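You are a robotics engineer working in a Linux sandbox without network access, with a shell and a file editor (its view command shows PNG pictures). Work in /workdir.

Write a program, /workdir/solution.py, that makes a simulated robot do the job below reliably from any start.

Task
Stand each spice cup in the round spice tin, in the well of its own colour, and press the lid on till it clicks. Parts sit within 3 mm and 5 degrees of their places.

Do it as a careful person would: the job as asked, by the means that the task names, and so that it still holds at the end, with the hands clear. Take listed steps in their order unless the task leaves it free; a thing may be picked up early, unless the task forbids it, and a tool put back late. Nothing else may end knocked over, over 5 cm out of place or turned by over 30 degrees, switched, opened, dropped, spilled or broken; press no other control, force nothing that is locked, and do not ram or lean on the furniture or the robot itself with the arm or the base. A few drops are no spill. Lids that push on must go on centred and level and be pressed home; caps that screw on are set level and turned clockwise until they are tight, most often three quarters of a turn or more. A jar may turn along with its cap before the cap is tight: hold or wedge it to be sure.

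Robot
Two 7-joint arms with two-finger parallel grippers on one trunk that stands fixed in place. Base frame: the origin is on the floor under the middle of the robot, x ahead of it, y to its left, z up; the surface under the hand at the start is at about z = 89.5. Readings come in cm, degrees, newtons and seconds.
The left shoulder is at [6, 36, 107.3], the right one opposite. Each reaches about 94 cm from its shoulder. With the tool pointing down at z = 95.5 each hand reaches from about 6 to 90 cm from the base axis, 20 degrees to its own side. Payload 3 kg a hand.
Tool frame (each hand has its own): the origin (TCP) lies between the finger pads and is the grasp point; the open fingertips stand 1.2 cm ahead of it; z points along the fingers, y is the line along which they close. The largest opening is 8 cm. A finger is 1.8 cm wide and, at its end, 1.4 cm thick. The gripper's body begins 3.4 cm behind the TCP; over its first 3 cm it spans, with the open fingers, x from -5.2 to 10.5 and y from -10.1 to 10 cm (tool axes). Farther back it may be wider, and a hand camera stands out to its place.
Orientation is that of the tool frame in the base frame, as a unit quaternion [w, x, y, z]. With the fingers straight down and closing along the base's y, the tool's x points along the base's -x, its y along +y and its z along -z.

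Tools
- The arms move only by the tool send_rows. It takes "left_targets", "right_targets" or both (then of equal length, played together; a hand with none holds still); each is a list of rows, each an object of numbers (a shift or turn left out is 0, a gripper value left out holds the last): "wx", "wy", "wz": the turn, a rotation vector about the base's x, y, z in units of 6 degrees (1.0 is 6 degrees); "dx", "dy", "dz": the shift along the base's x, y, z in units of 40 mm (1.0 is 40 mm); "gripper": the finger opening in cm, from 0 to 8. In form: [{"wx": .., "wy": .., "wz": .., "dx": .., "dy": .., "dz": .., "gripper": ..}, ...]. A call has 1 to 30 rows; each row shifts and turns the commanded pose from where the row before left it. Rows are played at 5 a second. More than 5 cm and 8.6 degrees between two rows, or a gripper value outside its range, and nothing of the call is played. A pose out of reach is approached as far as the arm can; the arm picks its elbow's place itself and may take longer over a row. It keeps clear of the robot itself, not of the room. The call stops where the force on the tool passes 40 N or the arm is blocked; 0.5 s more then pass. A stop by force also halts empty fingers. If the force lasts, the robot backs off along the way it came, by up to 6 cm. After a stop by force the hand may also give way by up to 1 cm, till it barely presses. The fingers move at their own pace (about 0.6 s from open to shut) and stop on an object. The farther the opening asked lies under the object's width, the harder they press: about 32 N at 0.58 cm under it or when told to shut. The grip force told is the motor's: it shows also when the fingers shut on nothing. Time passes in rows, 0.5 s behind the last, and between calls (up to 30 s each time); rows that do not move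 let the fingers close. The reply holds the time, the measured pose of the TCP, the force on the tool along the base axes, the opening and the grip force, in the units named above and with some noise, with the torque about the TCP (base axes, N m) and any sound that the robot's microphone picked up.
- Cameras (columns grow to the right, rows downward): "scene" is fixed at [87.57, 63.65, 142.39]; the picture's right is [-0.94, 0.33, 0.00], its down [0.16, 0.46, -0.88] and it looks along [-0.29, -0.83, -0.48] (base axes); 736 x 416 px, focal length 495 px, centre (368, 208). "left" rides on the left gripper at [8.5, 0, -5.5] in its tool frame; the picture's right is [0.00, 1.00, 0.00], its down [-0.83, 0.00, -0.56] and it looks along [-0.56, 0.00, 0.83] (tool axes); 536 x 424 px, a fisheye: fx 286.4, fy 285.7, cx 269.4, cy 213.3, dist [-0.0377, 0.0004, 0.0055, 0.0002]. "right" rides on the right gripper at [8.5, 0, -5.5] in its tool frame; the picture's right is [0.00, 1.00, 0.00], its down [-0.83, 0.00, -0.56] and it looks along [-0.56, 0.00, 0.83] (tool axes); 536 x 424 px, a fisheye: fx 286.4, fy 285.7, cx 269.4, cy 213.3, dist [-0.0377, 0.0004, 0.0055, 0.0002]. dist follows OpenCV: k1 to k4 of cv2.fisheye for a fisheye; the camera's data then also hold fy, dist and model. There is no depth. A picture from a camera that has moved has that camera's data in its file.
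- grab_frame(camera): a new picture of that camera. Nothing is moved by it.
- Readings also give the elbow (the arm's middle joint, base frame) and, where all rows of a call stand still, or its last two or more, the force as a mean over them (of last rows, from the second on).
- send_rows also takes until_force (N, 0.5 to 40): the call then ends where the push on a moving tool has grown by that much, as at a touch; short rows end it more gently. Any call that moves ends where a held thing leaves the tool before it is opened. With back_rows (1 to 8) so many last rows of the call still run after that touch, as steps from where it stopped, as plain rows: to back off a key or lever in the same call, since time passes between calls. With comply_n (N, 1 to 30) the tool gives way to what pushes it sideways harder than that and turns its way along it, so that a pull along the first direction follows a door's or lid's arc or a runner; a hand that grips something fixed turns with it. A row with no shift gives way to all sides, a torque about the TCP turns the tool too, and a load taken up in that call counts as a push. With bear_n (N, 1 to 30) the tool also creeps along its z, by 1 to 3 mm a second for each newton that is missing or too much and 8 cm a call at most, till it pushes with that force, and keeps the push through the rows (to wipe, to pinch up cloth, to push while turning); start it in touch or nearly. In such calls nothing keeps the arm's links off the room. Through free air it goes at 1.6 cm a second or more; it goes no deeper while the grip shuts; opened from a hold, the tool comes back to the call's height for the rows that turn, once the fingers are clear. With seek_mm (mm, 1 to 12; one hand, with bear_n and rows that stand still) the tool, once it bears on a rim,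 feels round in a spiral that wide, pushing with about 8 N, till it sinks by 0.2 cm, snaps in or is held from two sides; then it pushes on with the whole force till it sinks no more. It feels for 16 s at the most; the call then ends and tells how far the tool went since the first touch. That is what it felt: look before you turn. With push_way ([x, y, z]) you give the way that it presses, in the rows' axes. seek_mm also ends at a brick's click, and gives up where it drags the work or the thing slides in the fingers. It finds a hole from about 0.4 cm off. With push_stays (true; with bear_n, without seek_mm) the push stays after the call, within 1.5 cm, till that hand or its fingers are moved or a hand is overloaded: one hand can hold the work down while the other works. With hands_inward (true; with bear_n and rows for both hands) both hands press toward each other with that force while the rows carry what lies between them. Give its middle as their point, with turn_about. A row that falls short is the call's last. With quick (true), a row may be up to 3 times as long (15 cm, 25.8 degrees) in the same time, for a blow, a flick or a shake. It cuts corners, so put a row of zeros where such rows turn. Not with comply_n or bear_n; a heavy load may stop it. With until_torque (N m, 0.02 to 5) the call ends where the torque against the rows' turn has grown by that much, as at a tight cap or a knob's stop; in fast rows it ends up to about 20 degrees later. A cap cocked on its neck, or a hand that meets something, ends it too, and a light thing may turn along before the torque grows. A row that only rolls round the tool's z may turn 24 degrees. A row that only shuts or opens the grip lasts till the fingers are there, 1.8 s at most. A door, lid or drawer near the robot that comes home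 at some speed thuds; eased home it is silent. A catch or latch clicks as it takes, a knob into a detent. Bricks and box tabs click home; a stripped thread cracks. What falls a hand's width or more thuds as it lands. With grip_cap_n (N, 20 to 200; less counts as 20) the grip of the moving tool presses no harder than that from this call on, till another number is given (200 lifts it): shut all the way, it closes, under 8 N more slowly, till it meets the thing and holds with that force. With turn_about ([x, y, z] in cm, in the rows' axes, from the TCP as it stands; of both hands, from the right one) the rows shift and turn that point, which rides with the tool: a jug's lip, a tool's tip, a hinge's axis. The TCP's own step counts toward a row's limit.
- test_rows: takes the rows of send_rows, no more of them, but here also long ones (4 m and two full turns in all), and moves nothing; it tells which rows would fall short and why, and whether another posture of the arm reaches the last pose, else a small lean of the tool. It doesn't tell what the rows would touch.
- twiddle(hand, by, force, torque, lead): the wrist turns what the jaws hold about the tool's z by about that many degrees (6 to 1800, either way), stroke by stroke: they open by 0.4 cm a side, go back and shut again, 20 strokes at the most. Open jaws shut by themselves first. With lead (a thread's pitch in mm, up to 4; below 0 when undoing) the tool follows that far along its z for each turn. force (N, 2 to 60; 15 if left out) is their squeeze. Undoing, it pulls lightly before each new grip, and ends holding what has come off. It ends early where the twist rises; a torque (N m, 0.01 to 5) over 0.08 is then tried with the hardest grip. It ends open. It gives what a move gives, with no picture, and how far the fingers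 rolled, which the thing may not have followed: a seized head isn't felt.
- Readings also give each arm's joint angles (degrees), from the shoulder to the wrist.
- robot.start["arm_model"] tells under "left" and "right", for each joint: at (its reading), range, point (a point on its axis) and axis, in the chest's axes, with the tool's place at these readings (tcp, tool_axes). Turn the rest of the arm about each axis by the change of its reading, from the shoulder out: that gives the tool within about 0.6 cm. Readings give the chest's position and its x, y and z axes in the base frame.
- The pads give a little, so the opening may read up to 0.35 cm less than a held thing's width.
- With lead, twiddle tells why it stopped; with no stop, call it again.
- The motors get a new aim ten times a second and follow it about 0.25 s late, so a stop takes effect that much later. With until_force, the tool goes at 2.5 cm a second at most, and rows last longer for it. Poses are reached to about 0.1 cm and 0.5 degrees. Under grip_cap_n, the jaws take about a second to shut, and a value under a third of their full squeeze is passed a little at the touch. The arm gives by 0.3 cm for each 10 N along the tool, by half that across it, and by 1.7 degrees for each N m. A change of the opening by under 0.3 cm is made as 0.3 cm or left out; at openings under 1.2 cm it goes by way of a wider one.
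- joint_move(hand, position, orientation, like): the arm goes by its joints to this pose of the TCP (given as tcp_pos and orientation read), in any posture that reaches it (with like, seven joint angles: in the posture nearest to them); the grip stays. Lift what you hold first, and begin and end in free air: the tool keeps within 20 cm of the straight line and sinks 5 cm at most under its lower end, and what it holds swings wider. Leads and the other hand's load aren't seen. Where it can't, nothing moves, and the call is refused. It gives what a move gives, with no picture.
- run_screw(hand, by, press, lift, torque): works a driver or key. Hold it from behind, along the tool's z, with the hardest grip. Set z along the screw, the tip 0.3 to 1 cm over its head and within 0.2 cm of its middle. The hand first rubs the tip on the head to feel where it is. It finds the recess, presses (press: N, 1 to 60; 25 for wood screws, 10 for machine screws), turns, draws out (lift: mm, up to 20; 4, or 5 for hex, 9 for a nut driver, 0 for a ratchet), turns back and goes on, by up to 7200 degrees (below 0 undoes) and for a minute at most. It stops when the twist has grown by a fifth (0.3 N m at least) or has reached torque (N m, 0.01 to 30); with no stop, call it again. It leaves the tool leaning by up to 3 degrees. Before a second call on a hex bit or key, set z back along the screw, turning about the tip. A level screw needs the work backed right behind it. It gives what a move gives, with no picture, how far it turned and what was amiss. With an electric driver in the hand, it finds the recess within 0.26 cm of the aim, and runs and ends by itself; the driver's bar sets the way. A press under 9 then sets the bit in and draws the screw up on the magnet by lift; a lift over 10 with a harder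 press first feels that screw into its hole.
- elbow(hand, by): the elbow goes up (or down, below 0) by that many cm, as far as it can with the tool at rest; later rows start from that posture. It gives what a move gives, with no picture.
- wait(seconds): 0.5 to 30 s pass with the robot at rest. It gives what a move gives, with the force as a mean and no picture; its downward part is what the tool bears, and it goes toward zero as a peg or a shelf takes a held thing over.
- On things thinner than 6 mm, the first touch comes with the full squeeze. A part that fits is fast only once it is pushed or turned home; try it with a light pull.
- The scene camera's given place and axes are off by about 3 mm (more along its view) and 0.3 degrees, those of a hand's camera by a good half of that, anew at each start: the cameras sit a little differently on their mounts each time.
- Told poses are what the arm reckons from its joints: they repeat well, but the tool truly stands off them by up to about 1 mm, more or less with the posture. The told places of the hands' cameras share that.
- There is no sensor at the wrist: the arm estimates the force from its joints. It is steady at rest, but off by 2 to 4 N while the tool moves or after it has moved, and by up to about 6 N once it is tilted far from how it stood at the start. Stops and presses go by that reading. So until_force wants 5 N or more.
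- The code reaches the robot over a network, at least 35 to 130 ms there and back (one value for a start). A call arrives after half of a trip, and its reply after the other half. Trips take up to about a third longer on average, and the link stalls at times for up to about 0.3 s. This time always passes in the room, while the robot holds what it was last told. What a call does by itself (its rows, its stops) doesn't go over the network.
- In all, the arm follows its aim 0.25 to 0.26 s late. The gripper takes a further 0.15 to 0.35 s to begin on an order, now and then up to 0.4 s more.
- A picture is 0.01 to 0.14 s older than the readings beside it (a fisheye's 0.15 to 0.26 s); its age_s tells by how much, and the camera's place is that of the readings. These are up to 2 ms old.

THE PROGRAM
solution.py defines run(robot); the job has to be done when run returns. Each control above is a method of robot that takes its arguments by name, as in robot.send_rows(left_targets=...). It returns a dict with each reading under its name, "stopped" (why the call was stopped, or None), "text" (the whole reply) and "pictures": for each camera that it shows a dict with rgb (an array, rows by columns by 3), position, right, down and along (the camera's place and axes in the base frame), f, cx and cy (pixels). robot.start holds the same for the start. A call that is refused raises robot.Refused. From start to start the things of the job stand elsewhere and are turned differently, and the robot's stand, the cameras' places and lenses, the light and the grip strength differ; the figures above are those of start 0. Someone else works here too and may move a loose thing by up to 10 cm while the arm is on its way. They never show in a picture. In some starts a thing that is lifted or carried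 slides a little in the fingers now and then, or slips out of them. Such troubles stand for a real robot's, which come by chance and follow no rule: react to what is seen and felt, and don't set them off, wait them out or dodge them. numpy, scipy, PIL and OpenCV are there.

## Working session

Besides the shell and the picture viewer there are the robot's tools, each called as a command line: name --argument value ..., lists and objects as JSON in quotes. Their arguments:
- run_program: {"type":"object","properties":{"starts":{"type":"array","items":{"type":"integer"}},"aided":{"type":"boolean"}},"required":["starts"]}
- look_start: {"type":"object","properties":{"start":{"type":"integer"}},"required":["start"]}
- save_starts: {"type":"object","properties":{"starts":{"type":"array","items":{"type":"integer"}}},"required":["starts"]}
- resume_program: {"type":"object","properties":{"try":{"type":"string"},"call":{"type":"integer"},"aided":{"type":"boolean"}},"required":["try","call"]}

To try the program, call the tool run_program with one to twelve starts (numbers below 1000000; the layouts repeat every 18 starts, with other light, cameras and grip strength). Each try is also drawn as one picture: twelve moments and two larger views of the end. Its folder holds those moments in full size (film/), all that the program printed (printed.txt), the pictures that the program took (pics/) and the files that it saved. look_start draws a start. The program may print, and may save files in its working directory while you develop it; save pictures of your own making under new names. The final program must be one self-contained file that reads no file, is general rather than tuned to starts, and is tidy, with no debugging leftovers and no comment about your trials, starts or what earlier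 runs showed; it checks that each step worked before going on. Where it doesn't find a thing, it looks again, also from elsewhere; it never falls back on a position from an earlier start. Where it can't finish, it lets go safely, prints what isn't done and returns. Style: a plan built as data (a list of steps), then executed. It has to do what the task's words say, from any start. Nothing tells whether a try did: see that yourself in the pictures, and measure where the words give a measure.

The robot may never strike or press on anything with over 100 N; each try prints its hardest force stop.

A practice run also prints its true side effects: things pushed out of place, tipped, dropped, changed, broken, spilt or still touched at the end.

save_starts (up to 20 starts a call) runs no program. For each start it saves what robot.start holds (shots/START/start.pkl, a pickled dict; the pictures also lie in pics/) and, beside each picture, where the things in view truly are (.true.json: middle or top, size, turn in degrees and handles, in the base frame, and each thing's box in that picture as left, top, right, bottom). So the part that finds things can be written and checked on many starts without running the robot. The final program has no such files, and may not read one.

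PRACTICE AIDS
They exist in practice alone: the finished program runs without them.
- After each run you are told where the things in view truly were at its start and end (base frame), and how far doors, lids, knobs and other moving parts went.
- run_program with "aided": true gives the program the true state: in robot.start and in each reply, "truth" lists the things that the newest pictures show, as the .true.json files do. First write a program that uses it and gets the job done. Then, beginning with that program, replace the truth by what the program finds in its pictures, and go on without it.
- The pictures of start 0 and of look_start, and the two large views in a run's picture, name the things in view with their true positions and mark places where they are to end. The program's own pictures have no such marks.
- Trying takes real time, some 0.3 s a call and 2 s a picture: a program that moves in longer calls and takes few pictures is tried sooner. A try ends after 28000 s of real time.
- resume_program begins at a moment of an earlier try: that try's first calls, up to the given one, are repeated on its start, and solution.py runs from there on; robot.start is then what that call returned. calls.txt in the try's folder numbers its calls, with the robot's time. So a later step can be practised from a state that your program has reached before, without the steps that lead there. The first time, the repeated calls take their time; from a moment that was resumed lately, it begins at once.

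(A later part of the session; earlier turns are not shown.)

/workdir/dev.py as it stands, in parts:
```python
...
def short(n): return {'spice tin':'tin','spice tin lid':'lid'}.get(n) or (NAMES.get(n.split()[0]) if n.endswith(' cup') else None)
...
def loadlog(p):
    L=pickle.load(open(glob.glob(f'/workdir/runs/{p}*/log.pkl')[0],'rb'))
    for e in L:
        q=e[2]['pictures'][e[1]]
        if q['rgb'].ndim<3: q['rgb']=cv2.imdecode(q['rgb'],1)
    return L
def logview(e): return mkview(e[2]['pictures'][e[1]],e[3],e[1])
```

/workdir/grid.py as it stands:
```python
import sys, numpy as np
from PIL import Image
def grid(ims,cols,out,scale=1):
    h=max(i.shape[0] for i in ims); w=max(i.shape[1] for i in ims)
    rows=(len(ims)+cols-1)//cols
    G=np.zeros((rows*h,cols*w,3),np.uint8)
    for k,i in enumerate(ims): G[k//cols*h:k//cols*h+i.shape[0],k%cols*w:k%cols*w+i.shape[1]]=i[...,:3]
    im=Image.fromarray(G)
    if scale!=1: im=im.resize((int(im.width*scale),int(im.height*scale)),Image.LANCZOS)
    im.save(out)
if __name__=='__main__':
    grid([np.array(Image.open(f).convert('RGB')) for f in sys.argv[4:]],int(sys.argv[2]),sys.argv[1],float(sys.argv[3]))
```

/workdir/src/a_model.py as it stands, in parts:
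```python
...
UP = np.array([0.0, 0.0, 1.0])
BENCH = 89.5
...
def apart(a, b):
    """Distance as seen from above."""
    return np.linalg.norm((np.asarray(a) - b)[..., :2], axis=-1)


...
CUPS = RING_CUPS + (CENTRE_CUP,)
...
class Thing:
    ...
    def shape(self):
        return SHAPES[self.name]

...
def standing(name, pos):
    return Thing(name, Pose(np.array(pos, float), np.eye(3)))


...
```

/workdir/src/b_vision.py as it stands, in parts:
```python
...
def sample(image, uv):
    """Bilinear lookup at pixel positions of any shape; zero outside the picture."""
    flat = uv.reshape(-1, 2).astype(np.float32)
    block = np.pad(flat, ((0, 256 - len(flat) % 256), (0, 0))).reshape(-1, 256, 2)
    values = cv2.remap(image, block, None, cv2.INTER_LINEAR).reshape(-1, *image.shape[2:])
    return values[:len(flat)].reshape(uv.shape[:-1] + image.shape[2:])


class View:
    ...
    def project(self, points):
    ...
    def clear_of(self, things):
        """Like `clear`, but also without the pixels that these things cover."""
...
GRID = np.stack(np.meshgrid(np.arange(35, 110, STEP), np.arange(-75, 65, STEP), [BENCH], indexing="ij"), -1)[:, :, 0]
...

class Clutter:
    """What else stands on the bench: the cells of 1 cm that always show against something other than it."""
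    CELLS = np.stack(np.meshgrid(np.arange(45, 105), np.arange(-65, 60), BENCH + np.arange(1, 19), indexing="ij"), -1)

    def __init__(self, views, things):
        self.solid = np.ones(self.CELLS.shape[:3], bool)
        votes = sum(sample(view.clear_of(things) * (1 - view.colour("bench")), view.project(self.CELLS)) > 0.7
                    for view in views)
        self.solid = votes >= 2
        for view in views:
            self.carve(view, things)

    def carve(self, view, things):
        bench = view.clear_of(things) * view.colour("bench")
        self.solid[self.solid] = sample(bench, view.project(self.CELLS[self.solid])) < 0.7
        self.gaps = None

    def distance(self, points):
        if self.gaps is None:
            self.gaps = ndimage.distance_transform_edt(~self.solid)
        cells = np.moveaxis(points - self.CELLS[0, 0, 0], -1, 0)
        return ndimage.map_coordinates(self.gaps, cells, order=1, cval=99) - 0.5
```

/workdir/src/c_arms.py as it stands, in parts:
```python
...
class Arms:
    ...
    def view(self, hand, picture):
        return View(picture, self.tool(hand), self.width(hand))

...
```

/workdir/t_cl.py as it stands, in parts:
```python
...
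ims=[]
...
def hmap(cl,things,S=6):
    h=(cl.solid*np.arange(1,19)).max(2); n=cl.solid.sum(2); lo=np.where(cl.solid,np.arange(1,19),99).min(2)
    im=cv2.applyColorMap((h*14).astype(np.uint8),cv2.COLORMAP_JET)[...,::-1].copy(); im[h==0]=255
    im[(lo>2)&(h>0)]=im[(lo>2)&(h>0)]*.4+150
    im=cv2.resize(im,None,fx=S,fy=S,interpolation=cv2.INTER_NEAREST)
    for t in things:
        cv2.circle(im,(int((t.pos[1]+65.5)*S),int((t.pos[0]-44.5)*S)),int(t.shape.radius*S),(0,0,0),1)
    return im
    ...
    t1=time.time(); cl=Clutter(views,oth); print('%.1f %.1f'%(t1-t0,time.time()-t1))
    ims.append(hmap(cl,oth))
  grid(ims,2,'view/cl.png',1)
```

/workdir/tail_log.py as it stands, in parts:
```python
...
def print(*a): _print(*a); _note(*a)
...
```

View /workdir/view/cl.png

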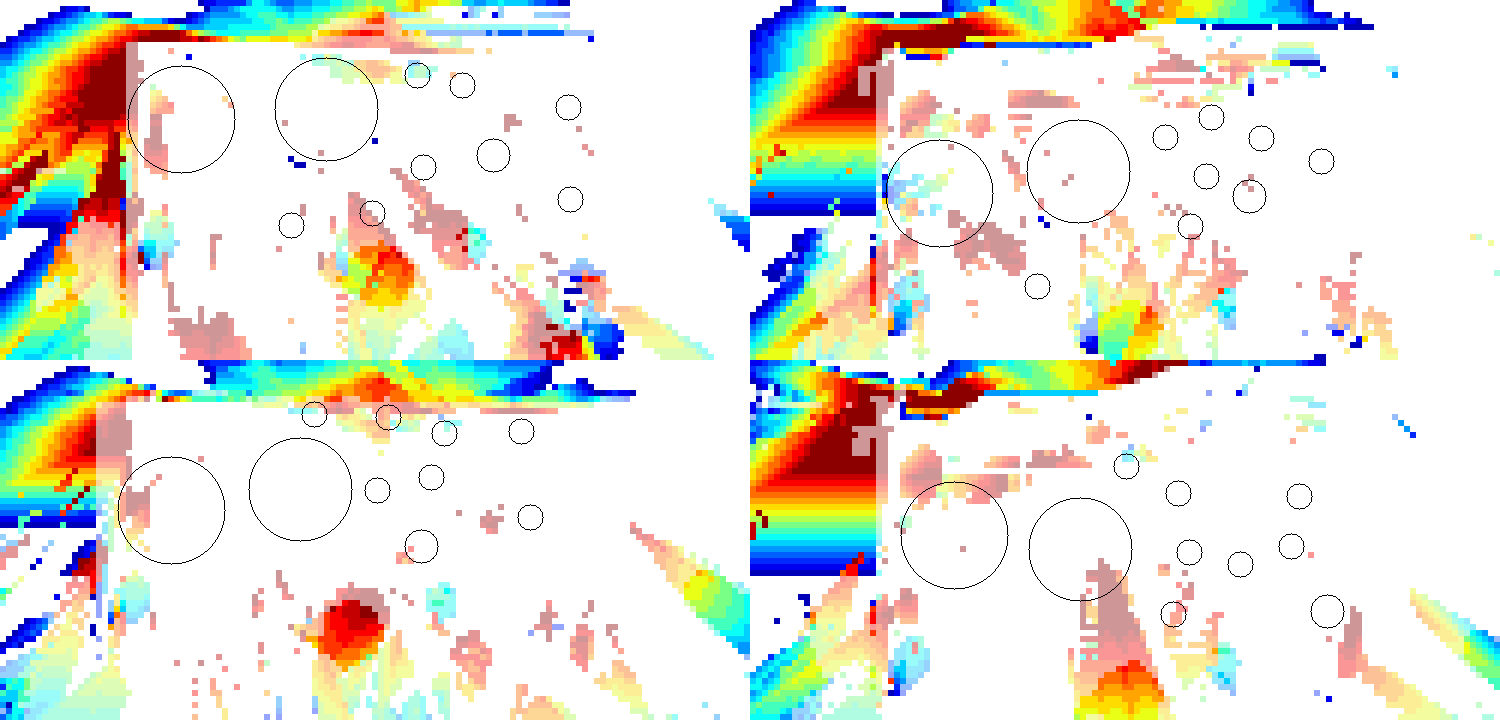

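```bash
cd /workdir && python - <<'E'
b=open('src/b_vision.py').read()
i=b.index('class Clutter')
b=b[:i]+'''class Clutter:
    """What else stands on the bench, as the cells of 1 cm that have one and the same colour in all views."""
    CELLS = np.stack(np.meshgrid(np.arange(45, 105), np.arange(-65, 60), BENCH + np.arange(1, 19), indexing="ij"), -1)

    def __init__(self, views, things):
        pixels = [view.project(self.CELLS) for view in views]
        clear = [sample(view.clear, uv) > 0.9 for view, uv in zip(views, pixels)]
        free = np.min([thing.distance(self.CELLS) for thing in things], axis=0) > 1.5
        ground = bench_area(views, self.CELLS[:, :, 0] - UP)
        self.solid = np.zeros(self.CELLS.shape[:3], bool)
        for colour in CUPS:
            masks = [cv2.dilate(view.colour(colour), np.ones((5, 5))) for view in views]
            votes = sum(seen & (sample(mask, uv) > 0.4) for seen, mask, uv in zip(clear, masks, pixels))
            labels = ndimage.label((votes >= 3) & (votes == sum(clear)) & free & ground[..., None], np.ones((3, 3, 3)))[0]
            for label, box in enumerate(ndimage.find_objects(labels), 1):
                if box[2].start < 3 and (labels[box] == label).sum() > 25:
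                    self.solid[box] |= labels[box] == label
        self.gaps = ndimage.distance_transform_edt(~self.solid)

    def distance(self, points):
        cells = np.moveaxis(points - self.CELLS[0, 0, 0], -1, 0)
        return ndimage.map_coordinates(self.gaps, cells, order=1, cval=99) - 0.5


def bench_area(views, cells):
    seen = sum(sample(view.clear, view.project(cells)) for view in views)
    bench = sum(sample(view.clear * view.colour("bench"), view.project(cells)) for view in views)
    sure = ndimage.binary_opening((bench > 0.85 * seen) & (seen > 2.5), iterations=2)
    area = np.zeros(sure.shape, np.uint8)
    cv2.fillConvexPoly(area, cv2.convexHull(np.argwhere(sure)[:, ::-1].astype(np.int32)), 1)
    return area > 0
'''
open('src/b_vision.py','w').write(b)
s=open('t_cl.py').read()
s=s.replace("ims.append(hmap(cl,oth))","im=hmap(cl,oth); g=cv2.resize(bench_area(views,cl.CELLS[:,:,0]-UP).astype(np.uint8),None,fx=6,fy=6,interpolation=0); im[g==0]//=2; ims.append(im)")
open('t_cl.py','w').write(s)
E
python t_cl.py
```

```text
8 tin 0.84 lid 0.76/0.1 yel 0.68/0.3 red 0.78/0.2 gre 0.83/0.3 blu 0.77/0.3 pur 0.83/0.3 bla 0.68/0.2 whi 0.82/0.2 ora 0.90/0.2 16.5 0.5
11 tin 0.89 lid 0.81/0.3 yel 0.73/0.3 red 0.76/0.2 gre 0.80/0.2 blu 0.82/0.3 pur 0.79/0.3 bla 0.66/0.3 whi 0.84/0.2 ora 0.82/0.2 16.4 0.4
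3 tin 0.86 lid 0.89/0.1 yel 0.65/0.1 red 0.85/0.1 gre 0.85/0.1 blu 0.84/0.1 pur 0.84/0.0 bla 0.78/0.1 whi 0.67/0.0 ora 0.89/0.1 11.6 0.3
9 tin 0.82 lid 0.76/0.1 yel 0.60/0.2 red 0.77/0.2 gre 0.79/0.3 blu 0.69/0.1 pur 0.77/0.2 bla 0.70/0.2 whi 0.81/0.3 ora 0.77/0.4 11.7 0.4
```

View /workdir/view/cl.png

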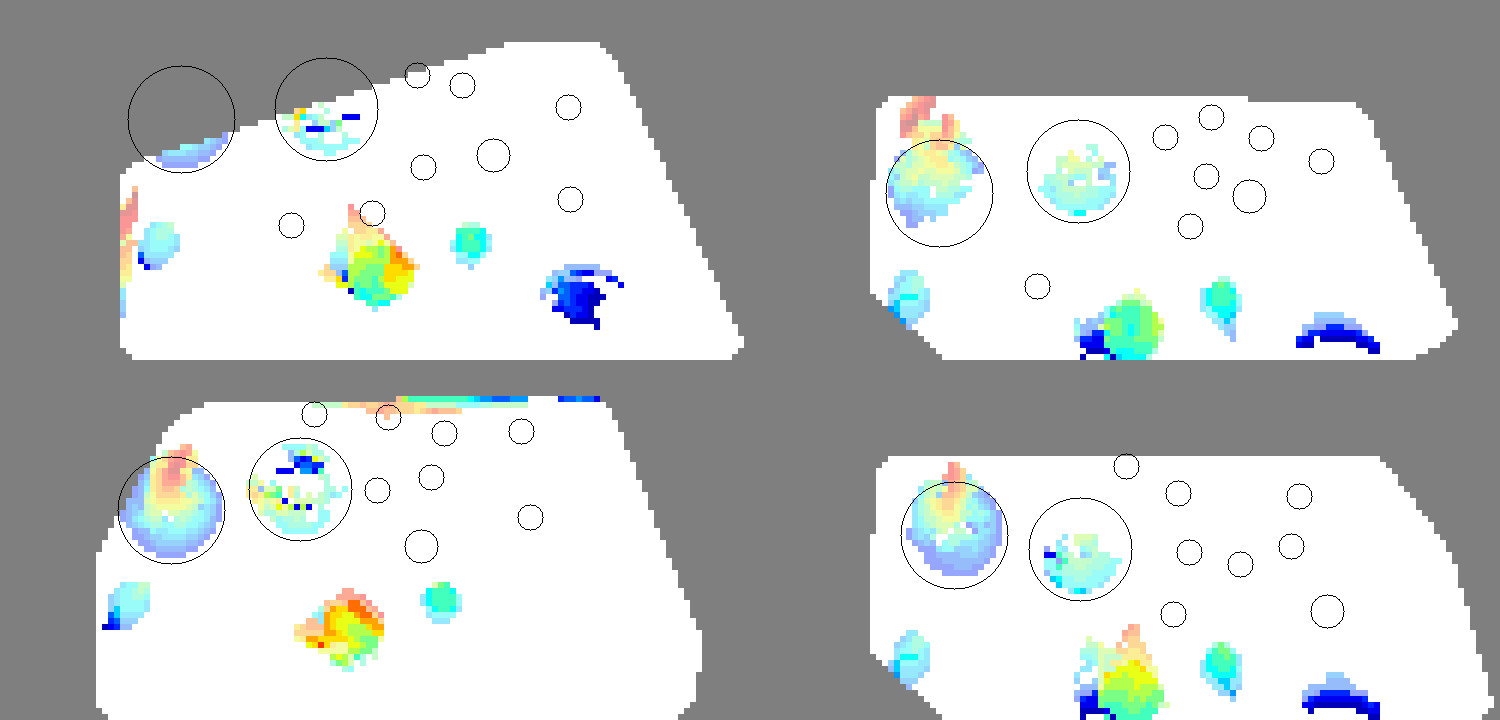

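```bash
cd /workdir && python - <<'E'
b=open('src/b_vision.py').read()
i=b.index('class Clutter')
b=b[:i]+'''class Clutter:
    """The bench's top and what else stands on it, in cells of 1 cm."""
    PLAN = GRID[::2, ::2]
    CELLS = PLAN[:, :, None] + np.arange(1, 19)[:, None] * UP

    def __init__(self, views, things):
        self.top = self._bench_top(views, things)
        unknown = self.top & np.all([apart(self.PLAN, thing.pos) > thing.shape.radius + 2 for thing in things], 0)
        pixels = [view.project(self.CELLS) for view in views]
        shown = [sample(view.clear, uv) > 0.9 for view, uv in zip(views, pixels)]
        solid = np.zeros(self.CELLS.shape[:3], bool)
        for colour in CUPS:
            # A thing fills the cells that have its colour in every view; it counts as an upright prism.
            votes = sum(seen & (sample(cv2.dilate(view.colour(colour), np.ones((3, 3))), uv) > 0.4)
                        for view, seen, uv in zip(views, shown, pixels))
            agreed = votes == sum(shown)
            low = (agreed & (votes >= 3))[..., :9]
            labels, count = ndimage.label(low.any(-1) & unknown, np.ones((3, 3)))
            for outline in (labels == label for label in range(1, count + 1)):
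                if low[outline, :4].any(-1).sum() >= 8:
                    areas = agreed[outline].sum(0)
                    ends = (areas < 0.55 * np.maximum.accumulate(areas))
                    solid[outline, :np.append(ends, True).argmax()] = True
        self.gaps = ndimage.distance_transform_edt(~solid) if solid.any() else np.full(solid.shape, 99.0)

    def _bench_top(self, views, things):
        clear = [view.clear_of(things) for view in views]
        seen = sum(sample(mask, view.project(self.PLAN)) for view, mask in zip(views, clear))
        bench = sum(sample(mask * view.colour("bench"), view.project(self.PLAN)) for view, mask in zip(views, clear))
        bare = ndimage.binary_opening((bench > 0.8 * seen) & (seen > 2.5), iterations=2)
        for thing in things:
            bare |= apart(self.PLAN, thing.pos) < thing.shape.radius
        top = np.zeros(bare.shape, np.uint8)
        cv2.fillConvexPoly(top, cv2.convexHull(np.argwhere(bare)[:, ::-1].astype(np.int32)), 1)
        return ndimage.binary_erosion(top, iterations=2)

    def distance(self, points):
        cells = np.moveaxis(points - self.CELLS[0, 0, 0], -1, 0)
        return ndimage.map_coordinates(self.gaps, cells, order=1, cval=99) - 0.5
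'''
open('src/b_vision.py','w').write(b)
E
cat > t_cl.py <<'E'
from dev import *
import os,sys
def truth0(i):
    T={}
    for c in ['scene','left','right']:
        for t in json.load(open(f'shots/{i%18}/pics/000_{c}.true.json'))['things']: T[short(t['name']) or t['name']]=t
    return T
def hmap(cl,things,S=5):
    h=((cl.gaps==0)*np.arange(1,19)).max(2)
    im=cv2.applyColorMap((h*14).astype(np.uint8),cv2.COLORMAP_JET)[...,::-1].copy(); im[h==0]=255; im[~cl.top]//=2
    im=cv2.resize(im,None,fx=S,fy=S,interpolation=cv2.INTER_NEAREST); o=cl.PLAN[0,0]-.5
    px=lambda p:(int((p[1]-o[1])*S),int((p[0]-o[0])*S))
    for t in things: cv2.circle(im,px(t.pos),int(t.shape.radius*S),(0,0,0),1)
    lab,n=ndimage.label(h>0)
    for k in range(1,n+1): cv2.putText(im,str(h[lab==k].max()),px(cl.PLAN[lab==k].mean(0)),0,.5,(0,0,0),1)
    return im
if __name__=='__main__':
  ims=[]
  for i in (8,11,3,9):
    L=loadlog(f'005_start{i}'); T=truth0(i)
    views=[logview(L[k]) for k in (0,1,3,4,5,7,8)]
    oth=[standing(n,[*T[n]['centre'][:2],BENCH]) for n in ('tin','lid')+CUPS]
    t1=time.time(); cl=Clutter(views,oth); print('%.1f'%(time.time()-t1))
    ims.append(hmap(cl,oth))
  grid(ims,2,'view/cl.png',1)
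E
python t_cl.py
```

```text
1.2
0.9
0.9
0.9
```

View /workdir/view/cl.png

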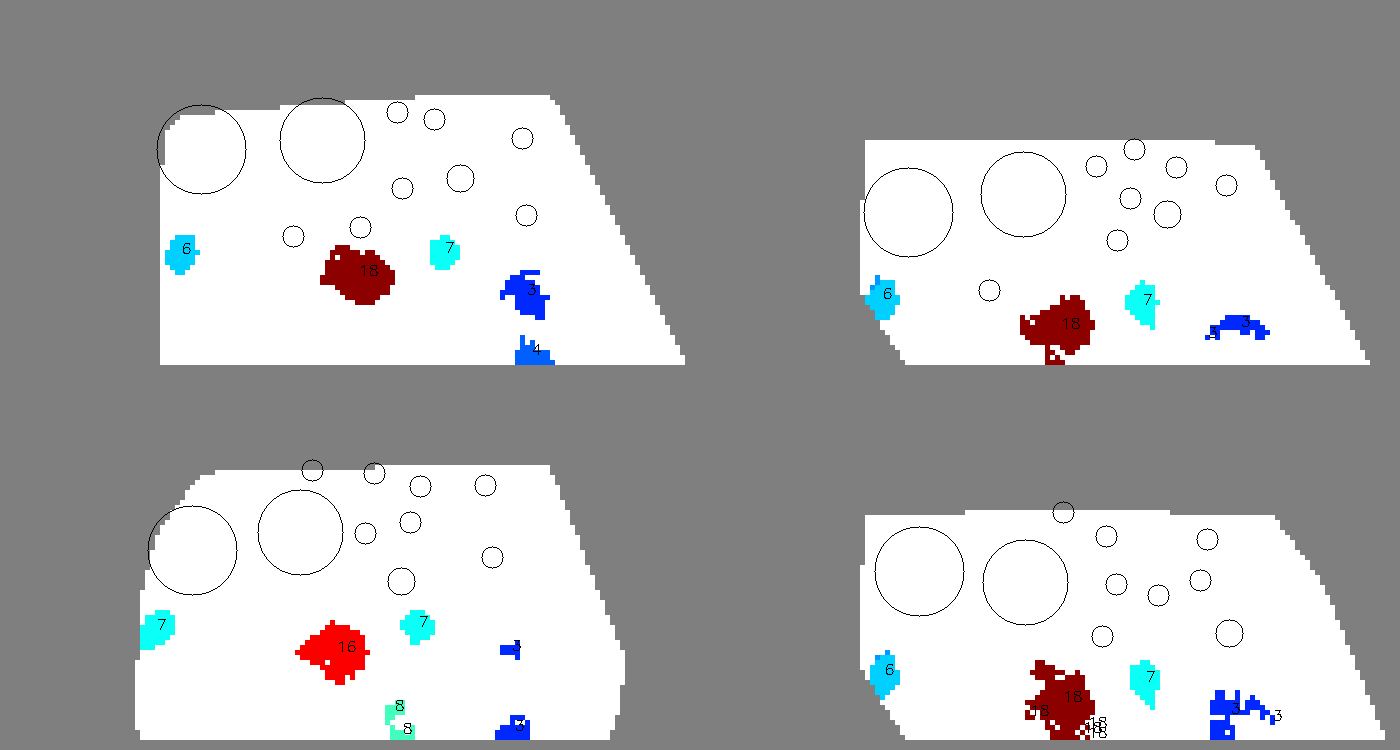

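```bash
cd /workdir && python - <<'E'
import pickle
L=pickle.load(open('runs/004_start0/log.pkl','rb'))
print({k:v for k,v in L[65][3].items() if k not in('truth','text') and 'left' not in k})
E
grep -n "snap\|heard" runs/00*/printed.txt | cut -c1-330
```

```text
{'stopped': None, 'clock': 184.1, 'right_tcp_pos': [73.95, -26.99, 97.12], 'right_orientation': [0.004, -0.002, 1.0, -0.002], 'right_contact_force': [-7.0, -1.4, 29.7], 'right_mean force': [-7.13, -1.37, 29.73], 'right_moment': [0.2, -0.01, 0.03], 'right_width': 2.76, 'right_finger_force': 32.1, 'right_joint angles': [61.1, 74.7, -89.2, 87.4, 74.7, 89.4, -26.3], 'right_elbow': [27.98, -13.29, 115.5], 'chest position': [-0.1, 0.03, 107.28], 'chest axes': [[1.0, 0.0, 0.0009], [0.0, 1.0, -0.0003], [-0.0009, 0.0003, 1.0]]}
runs/004_start0/printed.txt:202:move right [ 73.9 -27.   95.5] err [0.04 0.02 1.62] [-0.23 -0.46  0.23] F [-7.1, -1.4, 29.7] [0.21, -0.01, 0.02] w 2.76 32.2 183.0 ['heard: snap']
```

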